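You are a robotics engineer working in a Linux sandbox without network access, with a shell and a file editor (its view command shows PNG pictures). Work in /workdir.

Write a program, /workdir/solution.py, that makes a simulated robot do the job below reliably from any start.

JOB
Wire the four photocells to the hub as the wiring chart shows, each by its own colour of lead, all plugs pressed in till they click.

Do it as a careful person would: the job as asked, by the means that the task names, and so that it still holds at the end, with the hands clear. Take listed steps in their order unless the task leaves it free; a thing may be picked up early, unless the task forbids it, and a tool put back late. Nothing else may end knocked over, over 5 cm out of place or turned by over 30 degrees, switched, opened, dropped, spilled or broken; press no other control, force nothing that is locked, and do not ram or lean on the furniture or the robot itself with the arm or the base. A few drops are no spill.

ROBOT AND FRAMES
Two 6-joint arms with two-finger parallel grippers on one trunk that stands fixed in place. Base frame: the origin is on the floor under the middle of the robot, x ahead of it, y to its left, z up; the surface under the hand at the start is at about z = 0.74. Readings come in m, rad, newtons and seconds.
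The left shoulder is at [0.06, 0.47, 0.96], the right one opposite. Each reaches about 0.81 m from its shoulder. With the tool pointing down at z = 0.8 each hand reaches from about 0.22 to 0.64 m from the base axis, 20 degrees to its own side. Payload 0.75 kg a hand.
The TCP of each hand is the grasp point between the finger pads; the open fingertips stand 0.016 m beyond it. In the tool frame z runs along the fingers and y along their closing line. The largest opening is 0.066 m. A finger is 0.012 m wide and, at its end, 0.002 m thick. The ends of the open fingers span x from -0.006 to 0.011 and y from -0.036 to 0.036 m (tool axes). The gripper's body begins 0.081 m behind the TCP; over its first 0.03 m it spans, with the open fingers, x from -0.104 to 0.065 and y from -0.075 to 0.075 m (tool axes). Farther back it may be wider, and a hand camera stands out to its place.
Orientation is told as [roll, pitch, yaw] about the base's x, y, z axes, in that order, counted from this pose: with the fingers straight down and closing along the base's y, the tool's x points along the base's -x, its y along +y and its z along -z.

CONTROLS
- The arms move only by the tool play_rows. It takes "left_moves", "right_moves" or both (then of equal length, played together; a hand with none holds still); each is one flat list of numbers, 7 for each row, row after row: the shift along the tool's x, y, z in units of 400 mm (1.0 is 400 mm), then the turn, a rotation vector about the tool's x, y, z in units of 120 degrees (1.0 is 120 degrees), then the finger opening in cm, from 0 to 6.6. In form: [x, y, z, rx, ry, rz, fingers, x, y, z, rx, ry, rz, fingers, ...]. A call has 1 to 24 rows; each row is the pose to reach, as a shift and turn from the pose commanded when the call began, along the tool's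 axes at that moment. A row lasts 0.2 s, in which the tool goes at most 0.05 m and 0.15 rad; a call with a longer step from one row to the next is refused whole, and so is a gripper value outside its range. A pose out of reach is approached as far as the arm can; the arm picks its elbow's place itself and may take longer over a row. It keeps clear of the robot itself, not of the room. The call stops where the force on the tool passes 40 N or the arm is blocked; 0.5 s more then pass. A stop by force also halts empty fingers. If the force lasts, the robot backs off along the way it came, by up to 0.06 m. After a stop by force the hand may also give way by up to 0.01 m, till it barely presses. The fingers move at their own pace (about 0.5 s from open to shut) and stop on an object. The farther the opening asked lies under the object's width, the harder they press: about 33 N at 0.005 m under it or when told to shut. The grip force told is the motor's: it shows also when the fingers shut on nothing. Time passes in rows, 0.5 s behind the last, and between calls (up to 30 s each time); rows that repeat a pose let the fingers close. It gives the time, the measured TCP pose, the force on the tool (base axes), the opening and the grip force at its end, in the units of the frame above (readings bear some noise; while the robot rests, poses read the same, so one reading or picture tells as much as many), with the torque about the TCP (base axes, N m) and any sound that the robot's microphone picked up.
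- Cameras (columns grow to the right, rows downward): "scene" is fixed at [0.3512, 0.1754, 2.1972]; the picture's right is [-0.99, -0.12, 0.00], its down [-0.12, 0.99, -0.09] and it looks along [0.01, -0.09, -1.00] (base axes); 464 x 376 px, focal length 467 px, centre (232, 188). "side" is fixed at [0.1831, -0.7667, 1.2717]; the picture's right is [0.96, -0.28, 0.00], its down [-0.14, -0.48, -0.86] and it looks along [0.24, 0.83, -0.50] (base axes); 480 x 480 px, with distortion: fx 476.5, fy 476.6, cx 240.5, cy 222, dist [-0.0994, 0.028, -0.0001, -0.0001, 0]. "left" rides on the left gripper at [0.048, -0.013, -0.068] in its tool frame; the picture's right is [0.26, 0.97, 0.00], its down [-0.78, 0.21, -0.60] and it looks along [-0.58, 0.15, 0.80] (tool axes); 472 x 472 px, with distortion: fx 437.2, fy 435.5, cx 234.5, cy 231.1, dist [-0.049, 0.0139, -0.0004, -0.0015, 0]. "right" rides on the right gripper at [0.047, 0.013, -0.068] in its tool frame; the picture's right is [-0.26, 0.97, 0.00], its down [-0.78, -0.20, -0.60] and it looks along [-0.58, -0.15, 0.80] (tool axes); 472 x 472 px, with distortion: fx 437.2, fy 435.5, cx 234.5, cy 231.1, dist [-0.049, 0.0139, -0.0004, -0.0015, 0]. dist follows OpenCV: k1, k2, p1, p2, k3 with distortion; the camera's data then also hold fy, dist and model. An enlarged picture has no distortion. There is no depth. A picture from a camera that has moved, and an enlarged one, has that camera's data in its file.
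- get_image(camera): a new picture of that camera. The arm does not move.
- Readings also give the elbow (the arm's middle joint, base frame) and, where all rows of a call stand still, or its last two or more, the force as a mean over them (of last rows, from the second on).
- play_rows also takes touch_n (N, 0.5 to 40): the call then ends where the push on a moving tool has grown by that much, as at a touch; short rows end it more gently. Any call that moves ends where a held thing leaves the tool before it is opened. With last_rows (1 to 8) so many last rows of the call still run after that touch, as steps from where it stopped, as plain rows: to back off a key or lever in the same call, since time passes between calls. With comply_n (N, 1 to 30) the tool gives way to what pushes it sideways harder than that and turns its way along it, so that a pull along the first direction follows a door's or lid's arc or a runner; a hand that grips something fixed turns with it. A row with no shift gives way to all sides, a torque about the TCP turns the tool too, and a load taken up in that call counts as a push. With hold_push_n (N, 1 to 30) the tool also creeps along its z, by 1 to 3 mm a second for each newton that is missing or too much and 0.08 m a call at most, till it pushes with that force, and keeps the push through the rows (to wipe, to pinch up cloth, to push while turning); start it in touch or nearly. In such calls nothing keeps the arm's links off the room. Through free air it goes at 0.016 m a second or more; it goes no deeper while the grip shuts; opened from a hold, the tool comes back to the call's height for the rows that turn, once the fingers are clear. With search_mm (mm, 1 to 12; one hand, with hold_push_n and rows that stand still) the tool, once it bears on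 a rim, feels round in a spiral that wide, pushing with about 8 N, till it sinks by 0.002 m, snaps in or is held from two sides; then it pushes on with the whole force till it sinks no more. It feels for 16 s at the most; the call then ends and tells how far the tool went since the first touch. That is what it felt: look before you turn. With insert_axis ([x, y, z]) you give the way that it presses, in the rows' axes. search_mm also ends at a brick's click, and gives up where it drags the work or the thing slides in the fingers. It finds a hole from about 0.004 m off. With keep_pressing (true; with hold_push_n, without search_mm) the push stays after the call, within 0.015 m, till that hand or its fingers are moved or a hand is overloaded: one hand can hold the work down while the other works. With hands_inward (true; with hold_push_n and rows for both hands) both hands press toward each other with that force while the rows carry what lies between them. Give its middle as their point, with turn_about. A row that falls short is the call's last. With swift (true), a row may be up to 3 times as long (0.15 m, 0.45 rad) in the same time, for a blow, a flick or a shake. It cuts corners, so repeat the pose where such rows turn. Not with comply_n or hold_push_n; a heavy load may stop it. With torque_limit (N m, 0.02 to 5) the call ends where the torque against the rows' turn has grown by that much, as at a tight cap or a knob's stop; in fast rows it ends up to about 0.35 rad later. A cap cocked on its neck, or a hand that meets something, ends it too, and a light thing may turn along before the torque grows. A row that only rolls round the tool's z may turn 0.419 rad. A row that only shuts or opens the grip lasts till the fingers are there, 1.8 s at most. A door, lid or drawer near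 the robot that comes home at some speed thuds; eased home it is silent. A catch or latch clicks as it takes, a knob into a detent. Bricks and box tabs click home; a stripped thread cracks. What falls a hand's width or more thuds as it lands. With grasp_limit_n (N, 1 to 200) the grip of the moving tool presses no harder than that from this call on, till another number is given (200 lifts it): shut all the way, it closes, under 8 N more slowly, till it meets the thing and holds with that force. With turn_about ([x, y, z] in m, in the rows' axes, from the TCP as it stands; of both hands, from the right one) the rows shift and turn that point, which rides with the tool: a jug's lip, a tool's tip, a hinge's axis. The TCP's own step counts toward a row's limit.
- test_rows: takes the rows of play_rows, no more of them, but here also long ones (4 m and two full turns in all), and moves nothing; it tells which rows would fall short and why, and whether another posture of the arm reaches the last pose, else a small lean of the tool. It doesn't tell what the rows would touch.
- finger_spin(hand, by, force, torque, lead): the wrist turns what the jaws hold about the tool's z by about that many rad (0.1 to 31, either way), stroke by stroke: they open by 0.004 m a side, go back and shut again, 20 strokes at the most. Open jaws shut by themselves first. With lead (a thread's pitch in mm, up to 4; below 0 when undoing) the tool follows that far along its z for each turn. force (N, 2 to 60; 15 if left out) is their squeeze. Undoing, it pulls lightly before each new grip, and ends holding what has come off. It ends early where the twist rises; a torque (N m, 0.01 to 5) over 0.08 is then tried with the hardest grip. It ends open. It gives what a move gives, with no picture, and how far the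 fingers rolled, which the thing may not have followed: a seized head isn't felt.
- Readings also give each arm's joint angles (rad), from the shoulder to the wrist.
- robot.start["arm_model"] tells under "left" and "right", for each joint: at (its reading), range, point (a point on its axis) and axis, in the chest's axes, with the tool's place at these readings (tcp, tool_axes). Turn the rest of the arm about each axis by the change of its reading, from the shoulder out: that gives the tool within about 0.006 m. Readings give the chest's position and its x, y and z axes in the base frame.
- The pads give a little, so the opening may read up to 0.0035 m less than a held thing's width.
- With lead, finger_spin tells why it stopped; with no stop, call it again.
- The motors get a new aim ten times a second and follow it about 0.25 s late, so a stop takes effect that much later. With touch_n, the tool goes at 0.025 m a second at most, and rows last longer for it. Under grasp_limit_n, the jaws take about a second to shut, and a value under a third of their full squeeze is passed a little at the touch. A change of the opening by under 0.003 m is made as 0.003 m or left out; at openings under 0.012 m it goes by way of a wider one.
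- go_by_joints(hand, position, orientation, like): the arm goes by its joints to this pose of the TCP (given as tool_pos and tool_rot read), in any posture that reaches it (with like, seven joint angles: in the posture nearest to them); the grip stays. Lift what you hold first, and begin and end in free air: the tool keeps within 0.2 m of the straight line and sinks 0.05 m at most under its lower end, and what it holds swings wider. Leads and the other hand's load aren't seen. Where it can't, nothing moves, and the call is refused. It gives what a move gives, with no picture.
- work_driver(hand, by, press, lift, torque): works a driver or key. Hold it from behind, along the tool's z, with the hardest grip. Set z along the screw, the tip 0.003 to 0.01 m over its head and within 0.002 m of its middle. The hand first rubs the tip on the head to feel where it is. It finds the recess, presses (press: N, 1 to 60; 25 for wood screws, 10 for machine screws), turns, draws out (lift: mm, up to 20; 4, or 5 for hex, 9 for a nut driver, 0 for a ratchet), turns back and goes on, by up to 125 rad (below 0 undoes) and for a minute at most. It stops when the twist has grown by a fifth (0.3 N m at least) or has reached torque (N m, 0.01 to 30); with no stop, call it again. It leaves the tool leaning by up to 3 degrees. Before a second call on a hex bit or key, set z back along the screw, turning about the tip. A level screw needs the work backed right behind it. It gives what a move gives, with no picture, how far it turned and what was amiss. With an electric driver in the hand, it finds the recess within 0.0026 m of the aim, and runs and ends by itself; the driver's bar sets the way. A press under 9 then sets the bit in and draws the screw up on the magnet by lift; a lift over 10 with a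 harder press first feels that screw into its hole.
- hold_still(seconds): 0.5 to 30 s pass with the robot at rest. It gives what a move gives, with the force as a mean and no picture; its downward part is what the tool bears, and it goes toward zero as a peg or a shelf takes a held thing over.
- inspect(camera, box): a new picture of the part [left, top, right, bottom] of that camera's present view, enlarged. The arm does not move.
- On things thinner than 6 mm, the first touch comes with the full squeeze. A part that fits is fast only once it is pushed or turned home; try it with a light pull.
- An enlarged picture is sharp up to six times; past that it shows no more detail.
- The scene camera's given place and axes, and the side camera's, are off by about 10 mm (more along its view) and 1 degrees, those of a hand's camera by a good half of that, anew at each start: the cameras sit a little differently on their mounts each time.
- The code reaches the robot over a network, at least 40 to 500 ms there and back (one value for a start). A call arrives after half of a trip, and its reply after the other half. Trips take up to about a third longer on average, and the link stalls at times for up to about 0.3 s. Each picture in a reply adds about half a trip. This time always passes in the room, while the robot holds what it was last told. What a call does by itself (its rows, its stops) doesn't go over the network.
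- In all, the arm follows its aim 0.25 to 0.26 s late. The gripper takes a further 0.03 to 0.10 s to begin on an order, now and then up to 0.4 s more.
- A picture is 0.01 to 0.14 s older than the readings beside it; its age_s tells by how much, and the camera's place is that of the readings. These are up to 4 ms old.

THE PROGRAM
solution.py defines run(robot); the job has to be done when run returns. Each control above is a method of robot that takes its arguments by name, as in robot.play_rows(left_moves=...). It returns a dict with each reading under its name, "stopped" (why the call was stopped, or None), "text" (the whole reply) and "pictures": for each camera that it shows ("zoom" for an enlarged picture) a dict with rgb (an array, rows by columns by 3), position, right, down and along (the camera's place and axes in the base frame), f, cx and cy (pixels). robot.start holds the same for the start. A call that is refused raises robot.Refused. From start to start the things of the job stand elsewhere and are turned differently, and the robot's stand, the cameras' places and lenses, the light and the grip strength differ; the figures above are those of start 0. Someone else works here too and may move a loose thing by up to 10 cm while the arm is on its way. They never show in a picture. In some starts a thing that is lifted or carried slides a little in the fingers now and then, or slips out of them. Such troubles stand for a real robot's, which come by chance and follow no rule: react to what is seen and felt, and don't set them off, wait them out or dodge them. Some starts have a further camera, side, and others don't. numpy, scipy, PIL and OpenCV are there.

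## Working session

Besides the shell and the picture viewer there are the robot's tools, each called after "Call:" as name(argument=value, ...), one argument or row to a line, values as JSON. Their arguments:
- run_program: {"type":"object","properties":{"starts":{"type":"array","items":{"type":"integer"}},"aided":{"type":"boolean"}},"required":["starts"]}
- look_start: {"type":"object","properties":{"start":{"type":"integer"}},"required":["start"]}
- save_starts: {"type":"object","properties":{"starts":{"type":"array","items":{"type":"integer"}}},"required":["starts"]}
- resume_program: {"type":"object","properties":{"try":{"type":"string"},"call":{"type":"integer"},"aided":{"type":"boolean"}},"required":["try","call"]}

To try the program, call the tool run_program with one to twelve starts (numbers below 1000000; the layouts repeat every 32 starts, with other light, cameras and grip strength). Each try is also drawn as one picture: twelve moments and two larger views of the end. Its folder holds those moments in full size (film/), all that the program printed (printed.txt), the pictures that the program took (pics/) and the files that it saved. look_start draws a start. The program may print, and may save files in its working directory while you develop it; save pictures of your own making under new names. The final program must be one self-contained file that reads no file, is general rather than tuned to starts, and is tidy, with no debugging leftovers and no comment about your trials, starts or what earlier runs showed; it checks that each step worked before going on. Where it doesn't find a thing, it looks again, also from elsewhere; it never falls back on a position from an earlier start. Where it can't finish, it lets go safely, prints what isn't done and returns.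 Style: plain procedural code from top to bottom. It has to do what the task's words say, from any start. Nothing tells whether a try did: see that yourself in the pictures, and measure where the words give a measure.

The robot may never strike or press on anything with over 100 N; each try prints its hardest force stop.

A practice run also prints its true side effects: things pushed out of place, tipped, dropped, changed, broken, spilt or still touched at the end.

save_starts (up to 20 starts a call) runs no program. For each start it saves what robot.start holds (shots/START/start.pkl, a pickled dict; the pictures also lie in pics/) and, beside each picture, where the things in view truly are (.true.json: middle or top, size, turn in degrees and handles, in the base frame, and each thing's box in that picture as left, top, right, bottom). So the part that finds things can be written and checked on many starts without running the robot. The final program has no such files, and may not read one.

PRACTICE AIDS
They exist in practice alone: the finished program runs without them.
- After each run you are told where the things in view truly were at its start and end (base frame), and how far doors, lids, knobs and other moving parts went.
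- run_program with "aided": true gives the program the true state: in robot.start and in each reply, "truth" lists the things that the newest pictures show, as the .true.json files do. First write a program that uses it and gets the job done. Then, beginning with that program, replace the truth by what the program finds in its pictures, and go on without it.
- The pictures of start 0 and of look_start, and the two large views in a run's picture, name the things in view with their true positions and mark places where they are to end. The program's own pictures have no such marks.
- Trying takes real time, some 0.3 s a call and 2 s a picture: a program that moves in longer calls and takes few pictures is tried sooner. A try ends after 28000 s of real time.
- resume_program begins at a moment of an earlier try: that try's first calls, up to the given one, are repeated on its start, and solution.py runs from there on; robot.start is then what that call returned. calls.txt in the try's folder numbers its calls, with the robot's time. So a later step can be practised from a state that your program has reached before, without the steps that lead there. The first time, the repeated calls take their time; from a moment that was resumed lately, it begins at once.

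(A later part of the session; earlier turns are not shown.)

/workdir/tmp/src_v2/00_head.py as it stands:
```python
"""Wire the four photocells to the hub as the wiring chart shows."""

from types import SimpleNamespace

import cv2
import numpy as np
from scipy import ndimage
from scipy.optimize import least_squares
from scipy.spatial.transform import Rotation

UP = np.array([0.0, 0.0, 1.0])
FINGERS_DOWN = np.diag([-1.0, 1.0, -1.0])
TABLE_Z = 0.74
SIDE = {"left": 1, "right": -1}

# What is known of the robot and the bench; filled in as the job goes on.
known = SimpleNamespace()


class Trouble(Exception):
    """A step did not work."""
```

View /workdir/runs/037_start4/film.png

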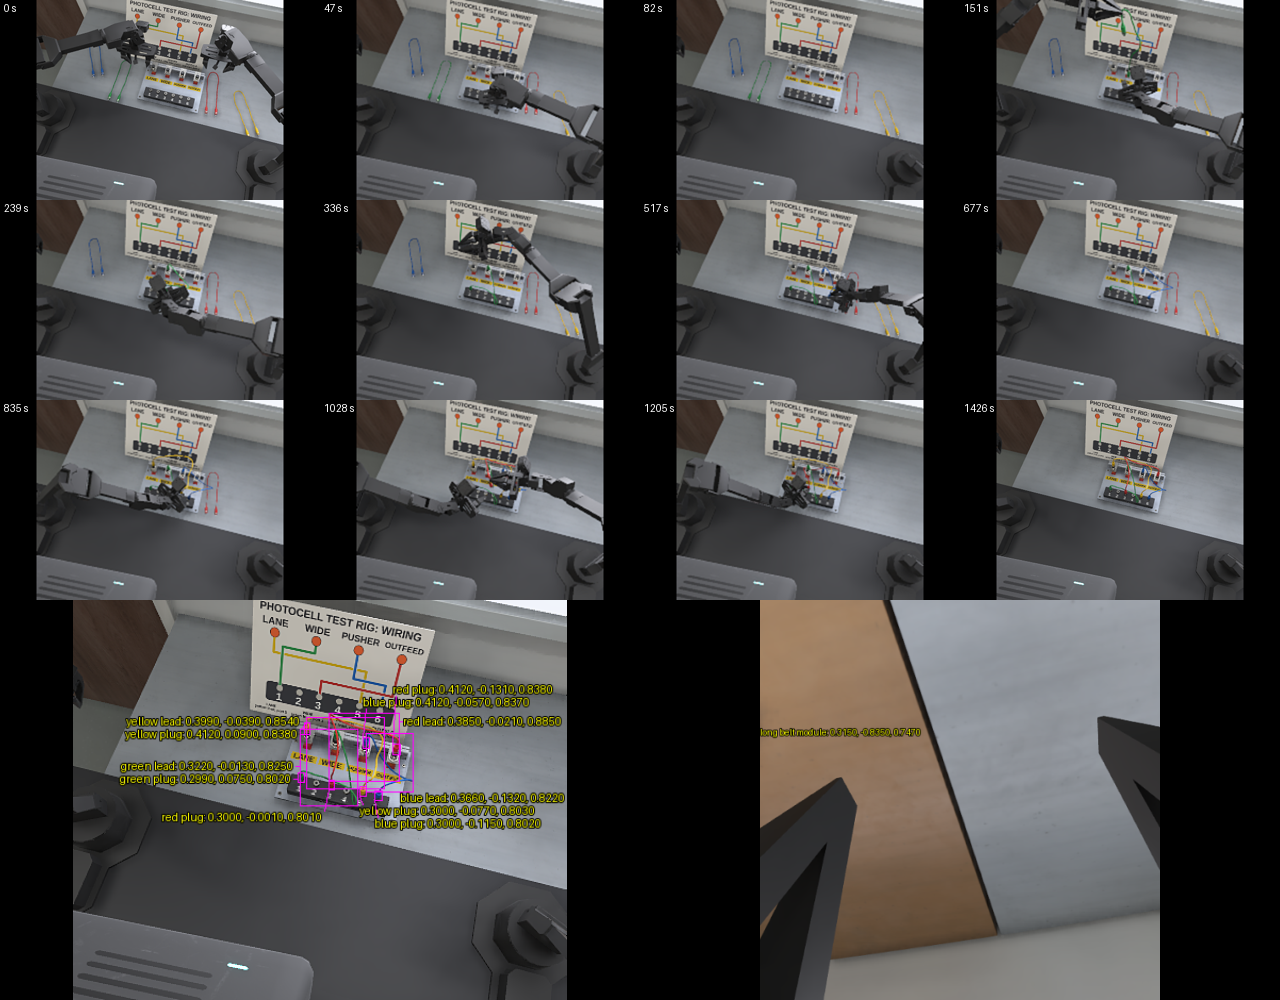

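```bash
cd /workdir && wc -l src/*.py && ls runs | tail -15
```

```text
   25 src/00_head.py
   66 src/10_geometry.py
  218 src/20_arm.py
  168 src/30_pictures.py
   36 src/40_fingers.py
   28 src/45_cameras.py
  103 src/50_rig.py
   47 src/52_chart.py
  202 src/55_plugs.py
  125 src/60_survey.py
  162 src/65_room.py
  351 src/70_steps.py
  122 src/75_plugging.py
  193 src/80_job.py
 1846 total
036_start21
036_start22
036_start23
036_start24
036_start4
037_start19
037_start24
037_start25
037_start26
037_start27
037_start28
037_start29
037_start30
037_start31
037_start4
```

```bash
cd /workdir && cat src/00_head.py src/10_geometry.py src/20_arm.py
```

```text
"""Wire the four photocells to the hub as the wiring chart shows."""

from collections import Counter
from contextlib import suppress
from types import SimpleNamespace

import cv2
import numpy as np
from scipy import ndimage
from scipy.optimize import least_squares
from scipy.spatial import KDTree
from scipy.spatial.transform import Rotation

UP = np.array([0.0, 0.0, 1.0])
FINGERS_DOWN = np.diag([-1.0, 1.0, -1.0])
TABLE_Z = 0.74
SIDE = {"left": 1, "right": -1}
COLOURS = ("red", "green", "blue", "yellow")

# What is known of the robot and the bench; filled in as the job goes on.
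known = SimpleNamespace()


class Trouble(Exception):
    """A step did not work."""


# ---------------------------------------------------------------- geometry

def unit(v):
    v = np.asarray(v, float)
    return v / (np.linalg.norm(v, axis=-1, keepdims=True) + 1e-12)


def turn(vector):
    return Rotation.from_rotvec(vector).as_matrix()


def turn_of(R):
    return Rotation.from_matrix(R).as_rotvec()


def pose(R=np.eye(3), p=(0, 0, 0)):
    T = np.eye(4)
    T[:3, :3], T[:3, 3] = R, p
    return T


def inverse(T):
    return pose(T[:3, :3].T, -T[:3, :3].T @ T[:3, 3])


def apply(T, points):
    return np.asarray(points, float) @ T[:3, :3].T + T[:3, 3]


def shifted(T, by):
    return pose(T[:3, :3], T[:3, 3] + by)


def nudged(T, step):
    """T after a shift (step[:3]) and a turn (step[3:]) in its own axes."""
    return T @ pose(turn(step[3:]), step[:3])


def frame_along(z, p=(0, 0, 0)):
    """Some frame at p with the given z axis."""
    z = unit(z)
    x = unit(np.cross(np.eye(3)[np.argmin(np.abs(z))], z))
    return pose(np.column_stack([x, np.cross(z, x), z]), p)


def swing(a, b):
    """The smallest rotation that takes direction a to direction b."""
    axis = np.cross(unit(a), unit(b))
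    return turn(unit(axis) * np.arctan2(np.linalg.norm(axis), unit(a) @ unit(b)))


def angle_between(a, b):
    return np.arccos(np.clip(unit(a) @ unit(b), -1, 1))


def aim(heading, dip):
    """Tool axes: fingers toward heading, dipping below level, camera underneath."""
    z = np.array([np.cos(heading) * np.cos(dip), np.sin(heading) * np.cos(dip), -np.sin(dip)])
    y = np.array([-np.sin(heading), np.cos(heading), 0])
    return np.column_stack([np.cross(y, z), y, z])


def grid(*axes):
    return np.stack(np.meshgrid(*axes, indexing="ij"), -1).reshape(-1, len(axes))


# ---------------------------------------------------------------- the arms

UPPER_ARM, FOREARM, HAND, ELBOW_BEND = 0.30585, 0.30, 0.1997, 0.19595
JOINTS_LOW = np.array([-3.0, -1.75, 0.45, -2.85, 0.3, -2.85])
JOINTS_HIGH = np.array([3.0, 1.17, 3.0, 2.85, 2.1, 2.85])
DEAD_BAND = np.radians([0.25, 0.52, 0.38, 0.1, 0.05, 0.15])
STIFFNESS = np.array([44, 225, 200, 42, 40, 7.0])  # N m for each rad that a joint is held off its aim


def about_z(a):
    c, s = np.cos(a), np.sin(a)
    return np.array([[c, -s, 0], [s, c, 0], [0, 0, 1]])


def about_y(a):
    c, s = np.cos(a), np.sin(a)
    return np.array([[c, 0, s], [0, 1, 0], [-s, 0, c]])


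def other(hand):
    return "right" if hand == "left" else "left"


def shoulder(hand):
    return np.array([0.06, 0.47 * SIDE[hand], 0.96])


def tool_at(hand, q):
    s = -SIDE[hand]
    upper = about_z(s * q[0]) @ about_y(q[1] + ELBOW_BEND)
    fore = about_z(s * q[0]) @ about_y(q[1] + q[2])
    R = fore @ about_z(s * q[3]) @ about_y(q[4]) @ about_z(s * q[5])
    return pose(R, shoulder(hand) + UPPER_ARM * upper[:, 2] + FOREARM * fore[:, 2] + HAND * R[:, 2])


def joints_for(hand, T):
    """Joint angles for a tool pose, elbow up; the arm is stretched where the pose is too far."""
    s, wrist = -SIDE[hand], T[:3, 3] - HAND * T[:3, 2] - shoulder(hand)
    heading = np.arctan2(wrist[1], wrist[0])
    bend = np.arccos(np.clip((wrist @ wrist - UPPER_ARM ** 2 - FOREARM ** 2) / (2 * UPPER_ARM * FOREARM), -1, 1))
    lean = (np.arctan2(np.hypot(*wrist[:2]), wrist[2])
            - np.arctan2(FOREARM * np.sin(bend), UPPER_ARM + FOREARM * np.cos(bend)))
    M = (about_z(heading) @ about_y(lean + bend)).T @ T[:3, :3]
    return np.array([s * heading, lean - ELBOW_BEND, bend + ELBOW_BEND, s * np.arctan2(M[1, 2], M[0, 2]),
                     np.arccos(np.clip(M[2, 2], -1, 1)), s * np.arctan2(M[2, 1], -M[2, 0])])


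def read_tool(hand):
    R = Rotation.from_euler("xyz", known.last[hand + "_tool_rot"]).as_matrix() @ FINGERS_DOWN
    return pose(R, known.last[hand + "_tool_pos"])


def read_joints(hand):
    return np.delete(np.array(known.last[hand + "_joint angles"], float), 2)


def corrected(hand, T, q, offsets):
    """The true pose of a tool that reads T at joint readings q."""
    return tool_at(hand, q + offsets) @ inverse(tool_at(hand, q)) @ T


def tool(hand):
    return corrected(hand, read_tool(hand), read_joints(hand), known.offsets[hand])


def width(hand):
    return known.last[hand + "_width"]


def keep(reply):
    known.last = reply
    known.sounds.update(sound for sound in ("snap", "pop") if sound in str(reply.get("heard")))
    if reply.get("heard") or reply.get("stopped"): log("HEARD", reply.get("heard"), "STOP", reply.get("stopped"))  #D
    return reply


def rest(seconds=0.5):
    return keep(known.robot.hold_still(seconds=seconds))


def play(steps, **options):
    """Play poses that are given, for each hand, in its present tool frame."""
    moves = {hand + "_moves": [float(v) for D in rows for v in (
        *D[:3, 3] / 0.4, *turn_of(D[:3, :3]) / np.radians(120), 100 * known.opening[hand])]
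        for hand, rows in steps.items()}
    try:
        stopped = keep(known.robot.play_rows(**moves, **options))["stopped"]
    except known.robot.Refused as refusal:
        stopped = str(refusal)
    if stopped:
        raise Trouble(stopped)


def past_friction(hand, line):
    """Joint angles to ask for along a line: a joint that turns back must first cross its dead band."""
    start, wound, asked = known.wound[hand], known.wound[hand], [line[0]]
    for q, change in zip(line[1:], np.diff(line, axis=0)):
        wound = np.clip(wound + 4 * change, -DEAD_BAND, DEAD_BAND)
        asked.append(q + wound - start)
    known.wound[hand] = wound
    return asked


def longest_step(path):
    """The longest step of a path in metres, with turns counted by a lever of 0.3 m."""
    return max(max(np.linalg.norm(B[:3, 3] - A[:3, 3]), np.linalg.norm(turn_of(A[:3, :3].T @ B[:3, :3])) * 0.3)
               for A, B in zip(path, path[1:]))


def slopes_of(hand, q, point=(0, 0, 0)):
    """How a point of the tool moves with each joint (3 by 6)."""
    at = apply(tool_at(hand, q), point)
    return np.column_stack([(apply(tool_at(hand, q + 1e-5 * e), point) - at) / 1e-5 for e in np.eye(6)])


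def joint_line(hand, first, last, shares):
    """Joint angles at shares of the way from first to last, with the TCP going straight."""
    ends = [tool_at(hand, q)[:3, 3] for q in (first, last)]
    line = first + np.outer(shares, last - first)
    for q, goal in zip(line, ends[0] + np.outer(shares, ends[1] - ends[0])):
        for _ in range(4):
            slopes, miss = slopes_of(hand, q)[:, :3], goal - tool_at(hand, q)[:3, 3]
            q[:3] += np.linalg.solve(slopes.T @ slopes + 0.003 * np.eye(3), slopes.T @ miss)
    return line


def glide(goals, step=0.036, ramp=1, **options):
    """Take one hand or both straight to true poses, speeding up and slowing down over ramp rows."""
    ends = {hand: (joints_for(hand, read_tool(hand)), joints_for(hand, T) - known.offsets[hand])
            for hand, T in goals.items()}
    count = ramp
    while True:
        shares = np.r_[0, np.cumsum(np.convolve(np.ones(count) / count, np.ones(ramp) / ramp))]
        lines = {hand: joint_line(hand, *ends[hand], shares) for hand in ends}
        longest = max(longest_step([tool_at(hand, q) for q in line]) for hand, line in lines.items())
        if longest <= step:
            break
        count = int(count * longest / step) + 1
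        if count > 300:
            raise Trouble("no way for the arm")
    paths = {hand: [tool_at(hand, q) for q in past_friction(hand, line)] for hand, line in lines.items()}
    for first in range(0, len(shares) - 1, 24):
        play({hand: [inverse(path[first]) @ T for T in path[first + 1:first + 25]] for hand, path in paths.items()},
             **options)


def move(hand, T, step=0.036):
    glide({hand: T}, step)


def carry(hand, T):
    """Move a hand from which a lead hangs; ramps as long as one swing of it leave it hanging still."""
    glide({hand: T}, ramp=6)


def move_by(hand, shift, step=0.036):
    move(hand, shifted(tool(hand), shift), step)


def feel_toward(hand, T):
    """Move a hand toward a pose, but stop as soon as something holds it back. Tells whether it got there."""
    try:
        glide({hand: T}, 0.02, touch_n=20)  # the joints' friction alone can read as 15 N
    except Trouble:
        log("FELT", hand, tool(hand)[:3, 3], T[:3, 3], known.last[hand + "_ft_force"])  #D
        shot("felt")  #D
        return False
    return True


def settle(hand, T, within=0.0012, tries=4):
    """Correct the hand's place till it lies at T; the joints' friction holds it off."""
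    for _ in range(tries):
        if np.linalg.norm(T[:3, 3] - tool(hand)[:3, 3]) < within:
            break
        move(hand, T, 0.025)
    if np.linalg.norm(T[:3, 3] - tool(hand)[:3, 3]) > 0.008:
        raise Trouble(f"the {hand} hand does not get to its place")


def strain(hand, T):
    """How far a pose lies outside the joints' easy range (below 0: inside), in rad."""
    q = joints_for(hand, T)
    return np.max([JOINTS_LOW - q, q - JOINTS_HIGH])


def set_fingers(hand, opening):
    known.opening[hand] = opening
    play({hand: [pose()]})


def bear_on(hand, point, forces, done):
    """Push a point of the tool straight down (below 0: pull it up) with one force after the other till done(force).

    The joints are springs, so each is asked past its place by its share of the load; a plain move
    of the tool would push sideways as well. Where the tool still drifts aside, it is steered back.
    The wrist rocks a little, which keeps a pin from jamming.
    """
    start = asked = joints_for(hand, read_tool(hand))
    slopes, first = slopes_of(hand, start, point), apply(read_tool(hand), point)
    per_newton, steering = -slopes[2] / STIFFNESS, np.zeros(6)
    rocking = np.outer([1, 1, -1, -1, 1, 1, -1, -1, 0], [0, 0, 0, 0, 0, 0.03])

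    def ask(line):
        play({hand: [inverse(tool_at(hand, asked)) @ tool_at(hand, q) for q in line]})
        return line[-1]

    for force in forces:
        drift = (apply(read_tool(hand), point) - first) * [1, 1, 0]
        steering[:3] -= np.linalg.pinv(slopes[:, :3]) @ unit(drift) * np.clip(np.linalg.norm(drift) - 0.0012, 0, 0.002)
        loaded = start + force * per_newton + steering
        asked = ask([*np.linspace(asked, loaded, 3)[1:], *(loaded + rocking)])
        if done(force):
            break
    ask(np.linspace(asked, joints_for(hand, read_tool(hand)), 6)[1:])
    known.wound[hand] = np.zeros(6)
```

```bash
cd /workdir && cat src/55_plugs.py src/65_room.py
```

```text
# ---------------------------------------------------------------- seeing plugs

# A plug's frame: in the middle of its body, z toward the pin.
PLUG_RADIUS, PLUG_FACE, PLUG_TIP = 0.00628, 0.015, 0.025
LYING_Z, CORD_Z = TABLE_Z + PLUG_RADIUS, TABLE_Z + 0.0025
NECK = 0.065  # how far behind a plug's middle its cord is held
WORKTOP = ([0.15, -0.75, 0], [0.75, 0.75, 1])

# Spots (along, across) that show the lead's colour, and spots around the plug that don't.
ON_PLUG = np.r_[grid([-0.012, -0.007, -0.002, 0.003], [-0.0045, 0, 0.0045]), grid([-0.017, -0.021, -0.025], [0])]
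OFF_PLUG = np.r_[grid([-0.011, -0.003, 0.005, 0.013], [-0.0085, 0.0085]), grid([-0.02, -0.024], [-0.006, 0.006]),
                 grid([0.0205], [-0.003, 0, 0.003]), grid([0.026], [0])]
RIBBED = grid([0.008, 0.012], [-0.004, -0.002, 0, 0.002, 0.004])
ON_CORD = grid(np.arange(-0.01, 0.0101, 0.002), [0])
BESIDE_CORD = grid(np.arange(-0.009, 0.0091, 0.003), np.outer([1, -1], [0.006, 0.009, 0.012, 0.015]).ravel())
FAINT = 0.14  # a thin cord shows less colour than a plug


def plug_outline(eye, colour):
    """Edges of a plug's body and boot, as seen from eye (in the plug's frame)."""
    parts, facing = [], np.arctan2(eye[1], eye[0])
    for r0, z0, r1, z1, count in ((PLUG_RADIUS, -0.013, PLUG_RADIUS, 0.0037, 8), (0.003, -0.024, 0.0036, -0.019, 3)):
        for s in (1, -1):
            out = about_z(facing + s * np.arccos(min(1, r0 / np.hypot(*eye[:2]))))[:, 0]
            parts.append(segment(*[r0 * out + z0 * UP, r1 * out + z1 * UP][::s], count, colour))
    for z, radius, s in ((PLUG_FACE, 0.00606, 1), (-0.0145, 0.0059, -1)):
        beyond = s * (eye[2] - z) > 0
        angles = facing + np.pi * beyond + np.radians([-64, -55, -46, 46, 55, 64])
        parts.append(arc(z * UP, radius, angles, colour, s if beyond else -s))
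    parts.append(arc(0.00475 * UP, PLUG_RADIUS, facing + np.radians(np.linspace(-55, 55, 10)), colour, -1))
    return joined(parts)


def colour_share(view, colour, strong=0.3):
    """From 0 to 1, how surely each pixel has the colour."""
    return np.clip(channel(view, colour) / (strong * (channel(view, "top") + 25)) - 0.25, 0, 1)


def values_at(view, image, centres, axes, spots, unseen):
    """An image's values at spots (along, across) around each of some centres with their axes."""
    across = unit(np.cross(axes, centres - view["pose"][:3, 3]))
    pixels = project(view, centres[:, None] + spots[:, :1] * axes[:, None] + spots[:, 1:] * across[:, None])
    return np.where(in_view(view, pixels, 0), nearest(image, pixels), unseen)


def likeliest_plug(view, colour, centres, axes):
    """Of all these centres with all these axes, the pose that looks most like a plug, and its score (to 1)."""
    share = colour_share(view, colour)
    centres, axes = np.repeat(centres, len(axes), 0), np.tile(axes, (len(centres), 1))
    on, off, ribbed = [values_at(view, share, centres, axes, spots, unseen).mean(1)
                       for spots, unseen in ((ON_PLUG, 0.3), (OFF_PLUG, 0.1), (RIBBED, 0.3))]
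    score = on - off - 0.5 * np.maximum(0, 0.3 - ribbed)
    best = np.argmax(score)
    return frame_along(axes[best], centres[best]), score[best]


def fit_plug(view, colour, T, shift=0.01, tilt=0.3):
    """A plug's exact pose in a near view, and the fit's share."""
    return fit_outline(view, lambda P: plug_outline(apply(inverse(P), view["pose"][:3, 3]), colour), T,
                       [shift] * 3 + [tilt, tilt, 0.001], (9, 6, 4, 3, 3))


def level_directions(count):
    angles = np.arange(count) * 2 * np.pi / count
    return np.column_stack([np.cos(angles), np.sin(angles), 0 * angles])


def thick_spots(view, colour, distance):
    """Pixels in the middle of coloured patches that are thicker than a cord."""
    depth = cv2.distanceTransform(colour_mask(view, colour).astype(np.uint8), cv2.DIST_L2, 5)
    patches, count = ndimage.label(depth > 0.0036 * view["f"] / distance)
    return [np.array(spot[::-1]) for spot in ndimage.center_of_mass(depth, patches, range(1, count + 1))]


def lying_plugs(view, colour):
    """Poses of the plugs of one colour that lie in a view, as if on the table."""
    eye, span, found = view["pose"][:3, 3], np.arange(-0.012, 0.0121, 0.0015), []
    distance = np.linalg.norm(on_level(view, view["centre"], LYING_Z) - eye)
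    places = [on_level(view, spot, LYING_Z) for spot in thick_spots(view, colour, distance)]
    fits = [likeliest_plug(view, colour, place + grid(span, span, [0]), level_directions(36))
            for place in places if np.linalg.norm(place - eye) < 2 * distance]
    for T, score in sorted(fits, key=lambda fit: -fit[1]):
        if score > 0.62 and all(np.linalg.norm(T[:3, 3] - better[:3, 3]) > 0.025 for better in found):
            found.append(T)
    return found


def hanging_plug(view, colour, guess, reach):
    """The pose of the plug that hangs within reach of a guessed pose, or None."""
    eye, span, best = view["pose"][:3, 3], np.arange(-0.006, 0.0061, 0.002), (None, 0.45)
    distance = np.linalg.norm(guess[:3, 3] - eye)
    for spot in thick_spots(view, colour, distance + reach):
        ray = rays(view, spot)
        places = eye + np.linspace(max(0.05, distance - reach), distance + reach, 15)[:, None] * ray
        places = places[np.linalg.norm(places - guess[:3, 3], axis=1) < reach + 0.006]
        if len(places):
            centres = (places[:, None] + grid(span, 2 * span, [0]) @ view["pose"][:3, :3].T).reshape(-1, 3)
            axes = np.array([turn(lean * ray) @ -UP for lean in np.arange(-2, 2.01, 0.2)])
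            best = max(best, likeliest_plug(view, colour, centres, axes), key=lambda found: found[1])
    if best[0] is None:
        return None
    centre, axis = best[0][:3, 3], best[0][:3, 2]
    across = unit(np.cross(axis, centre - eye))
    starts = [frame_along(turn(tilt * across) @ axis, eye + farther * (centre + ahead * axis - eye))
              for tilt in (0, -0.3, 0.3, -0.6, 0.6) for farther in (1, 0.91, 1.09) for ahead in (0, 0.004)]
    T, share = max((fit_plug(view, colour, start) for start in [guess, *starts]),
                   key=lambda fit: fit[1] - 0.1 * angle_between(fit[0][:3, 2], guess[:3, 2]))
    log("hanging", T[:3, 3], T[:3, 2], best[1], share)  #D
    return T if share > 0.55 and T[2, 2] < 0.5 else None


def lying_cords(view, colour):
    """Frames (z along the cord) of places where a cord of one colour lies with no other cord or plug beside it."""
    share = colour_share(view, colour, FAINT)
    depth = cv2.GaussianBlur(cv2.distanceTransform((share > 0.6).astype(np.uint8), cv2.DIST_L2, 5), (0, 0), 1)
    ridge = np.argwhere((depth > 0.4) & (depth >= ndimage.maximum_filter(depth, 3) - 0.15))[:, ::-1]
    places = on_level(view, ridge, CORD_Z)
    places = places[np.unique(np.round(places / 0.004), axis=0, return_index=True)[1]]
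    places = places[np.all((places > WORKTOP[0]) & (places < WORKTOP[1]), axis=1)]
    if not len(places):
        return []
    directions = level_directions(48)[:24]
    on = np.array([values_at(view, share, places, np.tile(d, (len(places), 1)), ON_CORD, 0).mean(1)
                   for d in directions])
    doubled = np.exp(2j * np.arange(24) * np.pi / 24) @ on ** 4
    axes = np.column_stack([np.cos(np.angle(doubled) / 2), np.sin(np.angle(doubled) / 2), np.zeros(len(places))])
    any_lead = np.max([colour_share(view, name, FAINT if name != colour else 0.2) for name in COLOURS], axis=0)
    alone = values_at(view, any_lead, places, axes, BESIDE_CORD, 0).max(1) < 0.5
    return [frame_along(axis, place) for axis, place, good in zip(axes, places, alone & (on.max(0) > 0.6)) if good]


def neck_of(view, colour, plug, cords):
    """Of these places on a cord, the one that lies a neck's length behind a plug (z toward it), or None."""
    share, boot = colour_share(view, colour, FAINT), apply(plug, -0.026 * UP)
    for T in sorted(cords, key=lambda T: np.linalg.norm(T[:3, 3] - apply(plug, -NECK * UP))):
        if np.linalg.norm(T[:3, 3] - apply(plug, -NECK * UP)) < 0.018:
            between = values_at(view, share, np.linspace(boot, T[:3, 3], 12), np.tile(plug[:3, 2], (12, 1)),
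                                grid([0], [-0.002, 0, 0.002]), 0)
            if between.max(1).min() > 0.3:
                return frame_along(np.sign(T[:3, 2] @ plug[:3, 2]) * T[:3, 2], T[:3, 3])
    return None


def close_outline(eye, colour, with_pin):
    """Edges of a plug that show beside the fingers that hold it, as seen from eye (in the plug's frame)."""
    parts, facing, tint = [], np.arctan2(eye[1], eye[0]), colour + " tint"
    sides = [(0.0066, 0.0065, 0.0066, 0.0125, 5, "any"), (0.0062, -0.0135, 0.0062, -0.009, 3, tint),
             (0.0029, -0.024, 0.00362, -0.018, 5, tint)]
    ends = [(PLUG_FACE, 0.0058, 1, np.linspace(-55, 55, 12), tint),
            (-0.01475, 0.0059, -1, [-66, -58, -50, 50, 58, 66], tint)]
    if with_pin:
        sides.append((0.0028, 0.0175, 0.0028, 0.022, 6, "any"))
        ends.append((0.0247, 0.0012, 1, [-30, 0, 30], "any"))
    for r0, z0, r1, z1, count, name in sides:
        for s in (1, -1):
            out = about_z(facing + s * np.arccos(min(1, r0 / np.hypot(*eye[:2]))))[:, 0]
            parts.append(segment(*[r0 * out + z0 * UP, r1 * out + z1 * UP][::s], count, name))
    for z, radius, s, angles, name in ends:
        beyond = s * (eye[2] - z) > 0
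        parts.append(arc(z * UP, radius, facing + np.pi * beyond + np.radians(angles), name, s if beyond else -s))
    parts.append(arc(0.00452 * UP, 0.0066, facing + np.radians(np.linspace(-55, 55, 14)), tint, -1))
    return joined(parts)


def fit_held_plug(view, colour, guess, free):
    """The pose of a plug that lies between the fingers near a guess, and the fit's share.

    A plug that isn't free has its pin in a socket, and has at most slid along itself.
    """
    def outline_at(T):
        return close_outline(apply(inverse(T), view["pose"][:3, 3]), colour, free)

    found = []
    steps = grid(np.arange(-0.014, 0.0141, 0.0005), np.arange(-3, 4) * 0.003 if free else [0], [-0.0008, 0, 0.0008])
    for tilt in np.radians(np.arange(-32, 33, 8) if free else [-8, 0, 8]):
        T = pose(about_y(tilt) @ guess[:3, :3], guess[:3, 3])
        outline = outline_at(T)
        shifts = steps @ np.array([T[:3, 2], np.cross([0, 1, 0], T[:3, 2]), [0, 1, 0]])
        found.append(best_shift(view, [part[outline[2] != "any"] for part in outline], T, shifts, 5, 60))
    slack = [0.004 if free else 0.0003] * 2 + [0.004, 0.1, 0.1, 0.001]
    fits = [fit_outline(view, outline_at, T, slack, reaches) for T, _ in sorted(found, key=lambda f: -f[1])[:3]
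            for reaches in ((8, 6, 5, 4), (5, 4, 4))]
    return max(fits, key=lambda fit: fit[1])


def held_plug(hand, colour, free=True):
    """Look at the plug between the fingers. Returns its pose in the tool frame."""
    guess = known.held[hand]
    middle = np.clip(project(dict(known.lens[hand], pose=known.mount[hand]), apply(guess, 0.003 * UP)), 155, 316)
    TAG[0] = "held " + colour  #D
    view = as_view(take(hand, [*(middle - 155), *(middle + 155)]), known.balance[hand])
    TAG[0] = ""  #D
    view["pose"] = known.mount[hand]
    T, share = fit_held_plug(view, colour, guess, free)
    log("held", 1e3 * T[:3, 3], T[:3, 2], "tip moved", 1e3 * (apply(T, PLUG_TIP * UP) - apply(guess, PLUG_TIP * UP)), share)  #D
    if share < 0.45:
        known.grip[hand] = "cord"
        raise Trouble(f"the {colour} plug does not show between the fingers")
    known.held[hand] = T
    return T


# ---------------------------------------------------------------- room for the hand

def box_points(low, high, spacing=0.012):
    return grid(*[np.linspace(a, b, int((b - a) / spacing) + 2) for a, b in zip(low, high)])


# The gripper without its fingers, in the tool frame: rail, motor and wrist, bracket.
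GRIPPER = np.r_[box_points([-0.026, -0.075, -0.111], [0.026, 0.075, -0.081]),
                box_points([-0.03, -0.035, -0.22], [0.03, 0.035, -0.111], 0.025),
                box_points([-0.1045, -0.021, -0.115], [-0.03, 0.021, -0.0957], 0.015)]
BRACKET = np.array([-0.1045, 0, -0.0957])
CAMERA_BODY = box_points([-0.012, -0.012, -0.022], [0.012, 0.012, 0])

# Hub, photocells with their rail, and plate, as boxes in the rig's frame.
RIG_BOXES = [([-0.034, -0.125, 0], [0.015, 0.125, 0.027]), ([-0.008, -0.103, 0], [0.008, 0.103, 0.038]),
             ([0.098, -0.15, 0], [0.158, 0.15, 0.05]), ([-0.048, -0.154, -0.008], [0.16, 0.154, 0])] + [
    ([x - 0.009, y - 0.009, 0], [x + 0.009, y + 0.009, z]) for x, y, z in CELLS]
PLATFORM = ([-0.5, -0.7, 0.77], [0.187, 0.7, 0.832])


def hand_points(hand, opening):
    """Points all over a hand, in the tool frame."""
    fingers = [[x, s * (opening / 2 + 0.002 + 0.446 * min(back, 0.05) * out), 0.016 - back]
               for back in np.arange(0, 0.09, 0.01) for s in (1, -1) for out in (0, 1)
               for x in (-0.002 - 0.351 * back, 0.008 + 0.2 * back)]
    return np.r_[GRIPPER, apply(known.mount[hand], CAMERA_BODY), fingers]


def box_distance(points, low, high):
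    beyond = np.maximum(low - points, points - high)
    return np.min(np.linalg.norm(np.maximum(beyond, 0), axis=-1) + np.minimum(beyond.max(-1), 0))


def clearance_from_rig(points, plugged=()):
    boxes = RIG_BOXES + [(SOCKETS[name] - [0.006, 0.006, 0], SOCKETS[name] + [0.006, 0.006, 0.048]) for name in plugged]
    on_rig = apply(inverse(known.rig), points)
    return min(box_distance(on_rig, *box) for box in boxes)


def clearance(points, plugged=()):
    """The least distance of points from the rig, the plugs in it, the chart and the robot's platform."""
    gaps = [clearance_from_rig(points, plugged), box_distance(points, *PLATFORM)]
    if known.chart is not None:
        gaps.append(box_distance(apply(inverse(known.chart), points), *CHART_BOX))
    return min(gaps)


def over_rig(hand):
    """Whether a hand's fingers are over the rig or close beside it."""
    return clearance_from_rig(tool(hand)[None, :3, 3] * [1, 1, 0] + PLATE_Z * UP) < 0.08


def hands_gap(poses):
    """The least distance between the two hands at these poses."""
    left, right = [apply(poses[hand], hand_points(hand, known.opening[hand])) for hand in SIDE]
    return KDTree(left).query(right)[0].min()


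def ease(hand, T, opening, plugged=()):
    """How well a pose suits the arm and the room: below 0 it won't do, 1 is ample."""
    margin = -strain(hand, T) / 0.35
    if margin < 0:
        return margin
    return min(margin, 1, (clearance(apply(T, hand_points(hand, opening)), plugged) - 0.003) / 0.012)


# ---------------------------------------------------------------- poses for taking and plugging

FINGERTIPS = np.array([[-0.002, 0, 0.016], [0.008, 0, 0.016]])
HANDOVER = np.array([0.32, 0, 0.975])

# A lead is held by a plug, by its neck (the cord just behind a plug) or anywhere on its cord.
# For each: how far behind the place's middle, how far past it the fingertips reach, and the fingers' lean.
GRIPS = {"plug": (0.004, 0.008, np.radians(38.5)), "neck": (0, 0.012, np.radians(15)), "cord": (0, 0.012, np.radians(15))}
# The leans that may be used on the table, the best first.
LEANS = {"plug": np.radians([34, 28]), "neck": np.radians([15, 0, 30]), "cord": np.radians([15, 0, 30])}


def grasp_pose(place, axis, R, depth):
    """The tool pose with axes R in which the fingertips reach that deep past a place on a plug or cord."""
    inward = unit(R[:, 2] - (R[:, 2] @ axis) * axis)
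    corner = max(FINGERTIPS @ R.T, key=lambda c: c @ inward)
    return pose(R, place + depth * inward - corner)


def lying_grasp(place, grip, lean):
    """The tool pose for a plug or cord on the table, with the camera on the side to which its z points."""
    axis = place[:3, 2]
    R = aim(np.arctan2(-axis[1], -axis[0]), np.pi / 2 + lean)
    return grasp_pose(place[:3, 3] - GRIPS[grip][0] * axis, axis, R, place[2, 3] - TABLE_Z)


def neck_over(plug):
    """Where the cord runs upright over a hanging plug; a kink, from which a plug hangs askew, is to lie below."""
    askew = np.clip((angle_between(plug[:3, 2], -UP) - 0.2) / 0.4, 0, 1)
    return frame_along(-UP, plug[:3, 3] + (NECK + 0.03 * askew) * UP - 0.02 * plug[:3, 2] * [1, 1, 0])


def hanging_grasp(place, heading, grip):
    """The tool pose for a plug or a neck whose z points more or less down."""
    behind, depth, lean = GRIPS[grip]
    axis = place[:3, 2]
    R = swing(-UP, axis) @ aim(heading, lean)
    R = R @ about_y(min(0, np.radians(56) + np.arcsin(R[2, 2])))
    if -np.arcsin(R[2, 2]) > np.radians(41):  # the bracket would meet the cord: let it pass beside it
        forward, left, _ = about_z(np.arctan2(R[1, 2], R[0, 2])).T
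        aside = R @ BRACKET @ left
        R = turn(-np.copysign(max(0, 0.038 - abs(aside)), aside) / 0.14 * forward) @ R
    return grasp_pose(place[:3, 3] - behind * axis, axis, R, depth)


USUAL_HOLD = inverse(hanging_grasp(frame_along(-UP), 0, "plug")) @ frame_along(-UP)


def upright_pose(held, tip, heading):
    """The tool pose in which the held plug points down with its tip at a place."""
    R = aim(heading, np.pi / 2 - np.arctan2(held[0, 2], held[2, 2]))
    R = swing(R @ held[:3, 2], -UP) @ R
    return pose(R, tip - R @ apply(held, PLUG_TIP * UP))


def best_heading(hand, rate, inward=0.6):
    """The heading that rates best, with a liking for one turned that far inward, and its rating."""
    rated = [(heading, rate(heading)) for heading in np.radians(np.arange(-110, 111, 5))]
    return max(rated, key=lambda r: r[1] - 0.2 * abs(r[0] + inward * SIDE[hand]))


def plug_in_heading(hand, socket, held, plugged):
    """The best heading for pressing a held plug into a socket, with the camera clear of cords, and its rating."""
    def rate(heading):
        home = upright_pose(held, socket_place(socket) - 0.01 * UP, heading)
        camera = apply(home, line_of_sight[0])
        return min(ease(hand, home, 0.024, plugged), -strain(hand, shifted(home, 0.1 * UP)) / 0.25,
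                   clearance(apply(home, line_of_sight), plugged) / 0.012,
                   (joints_for(hand, home)[2] - 0.8) / 0.6,  # a stretched arm presses askew
                   *[0.3 + 7 * np.hypot(*(camera - socket_place(name))[:2]) for name in plugged])

    line_of_sight = np.linspace(known.mount[hand][:3, 3], apply(held, -0.01 * UP), 12)[:-3]
    return best_heading(hand, rate)


def carrying_pose(hand, place):
    """The tool pose in which a hand holds a lead out at a place for the other hand."""
    def at(heading):
        return pose(aim(heading, GRIPS["neck"][2]), place)

    bearing = abs(np.arctan2(*(place - shoulder(hand))[1::-1]))
    return at(best_heading(hand, lambda h: min(1, -strain(hand, at(h)) / 0.35), max(1.2, bearing + 0.35))[0])


def escort_pose(hand, plugging, lean):
    """The pose for the hand that holds one end while the other hand, at a pose, holds the other end's plug.

    It keeps ahead of that hand, lean off the vertical, so that the cord can't catch behind the gripper.
    """
    plug, heading = apply(plugging, known.held[other(hand)][:3, 3]), np.arctan2(*plugging[1::-1, 2])
    poses = {aside: carrying_pose(hand, plug + 0.28 * about_z(heading + aside * SIDE[hand]) @ about_y(lean) @ UP)
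             for aside in np.radians([0, 20, 40, 60, 80])}
    wish = np.clip(np.radians(60) + heading * -SIDE[hand], 0.3, 1.0)
    return poses[max(poses, key=lambda aside: min(0.6, ease(hand, poses[aside], 0)) - 0.3 * abs(aside - wish))]
```

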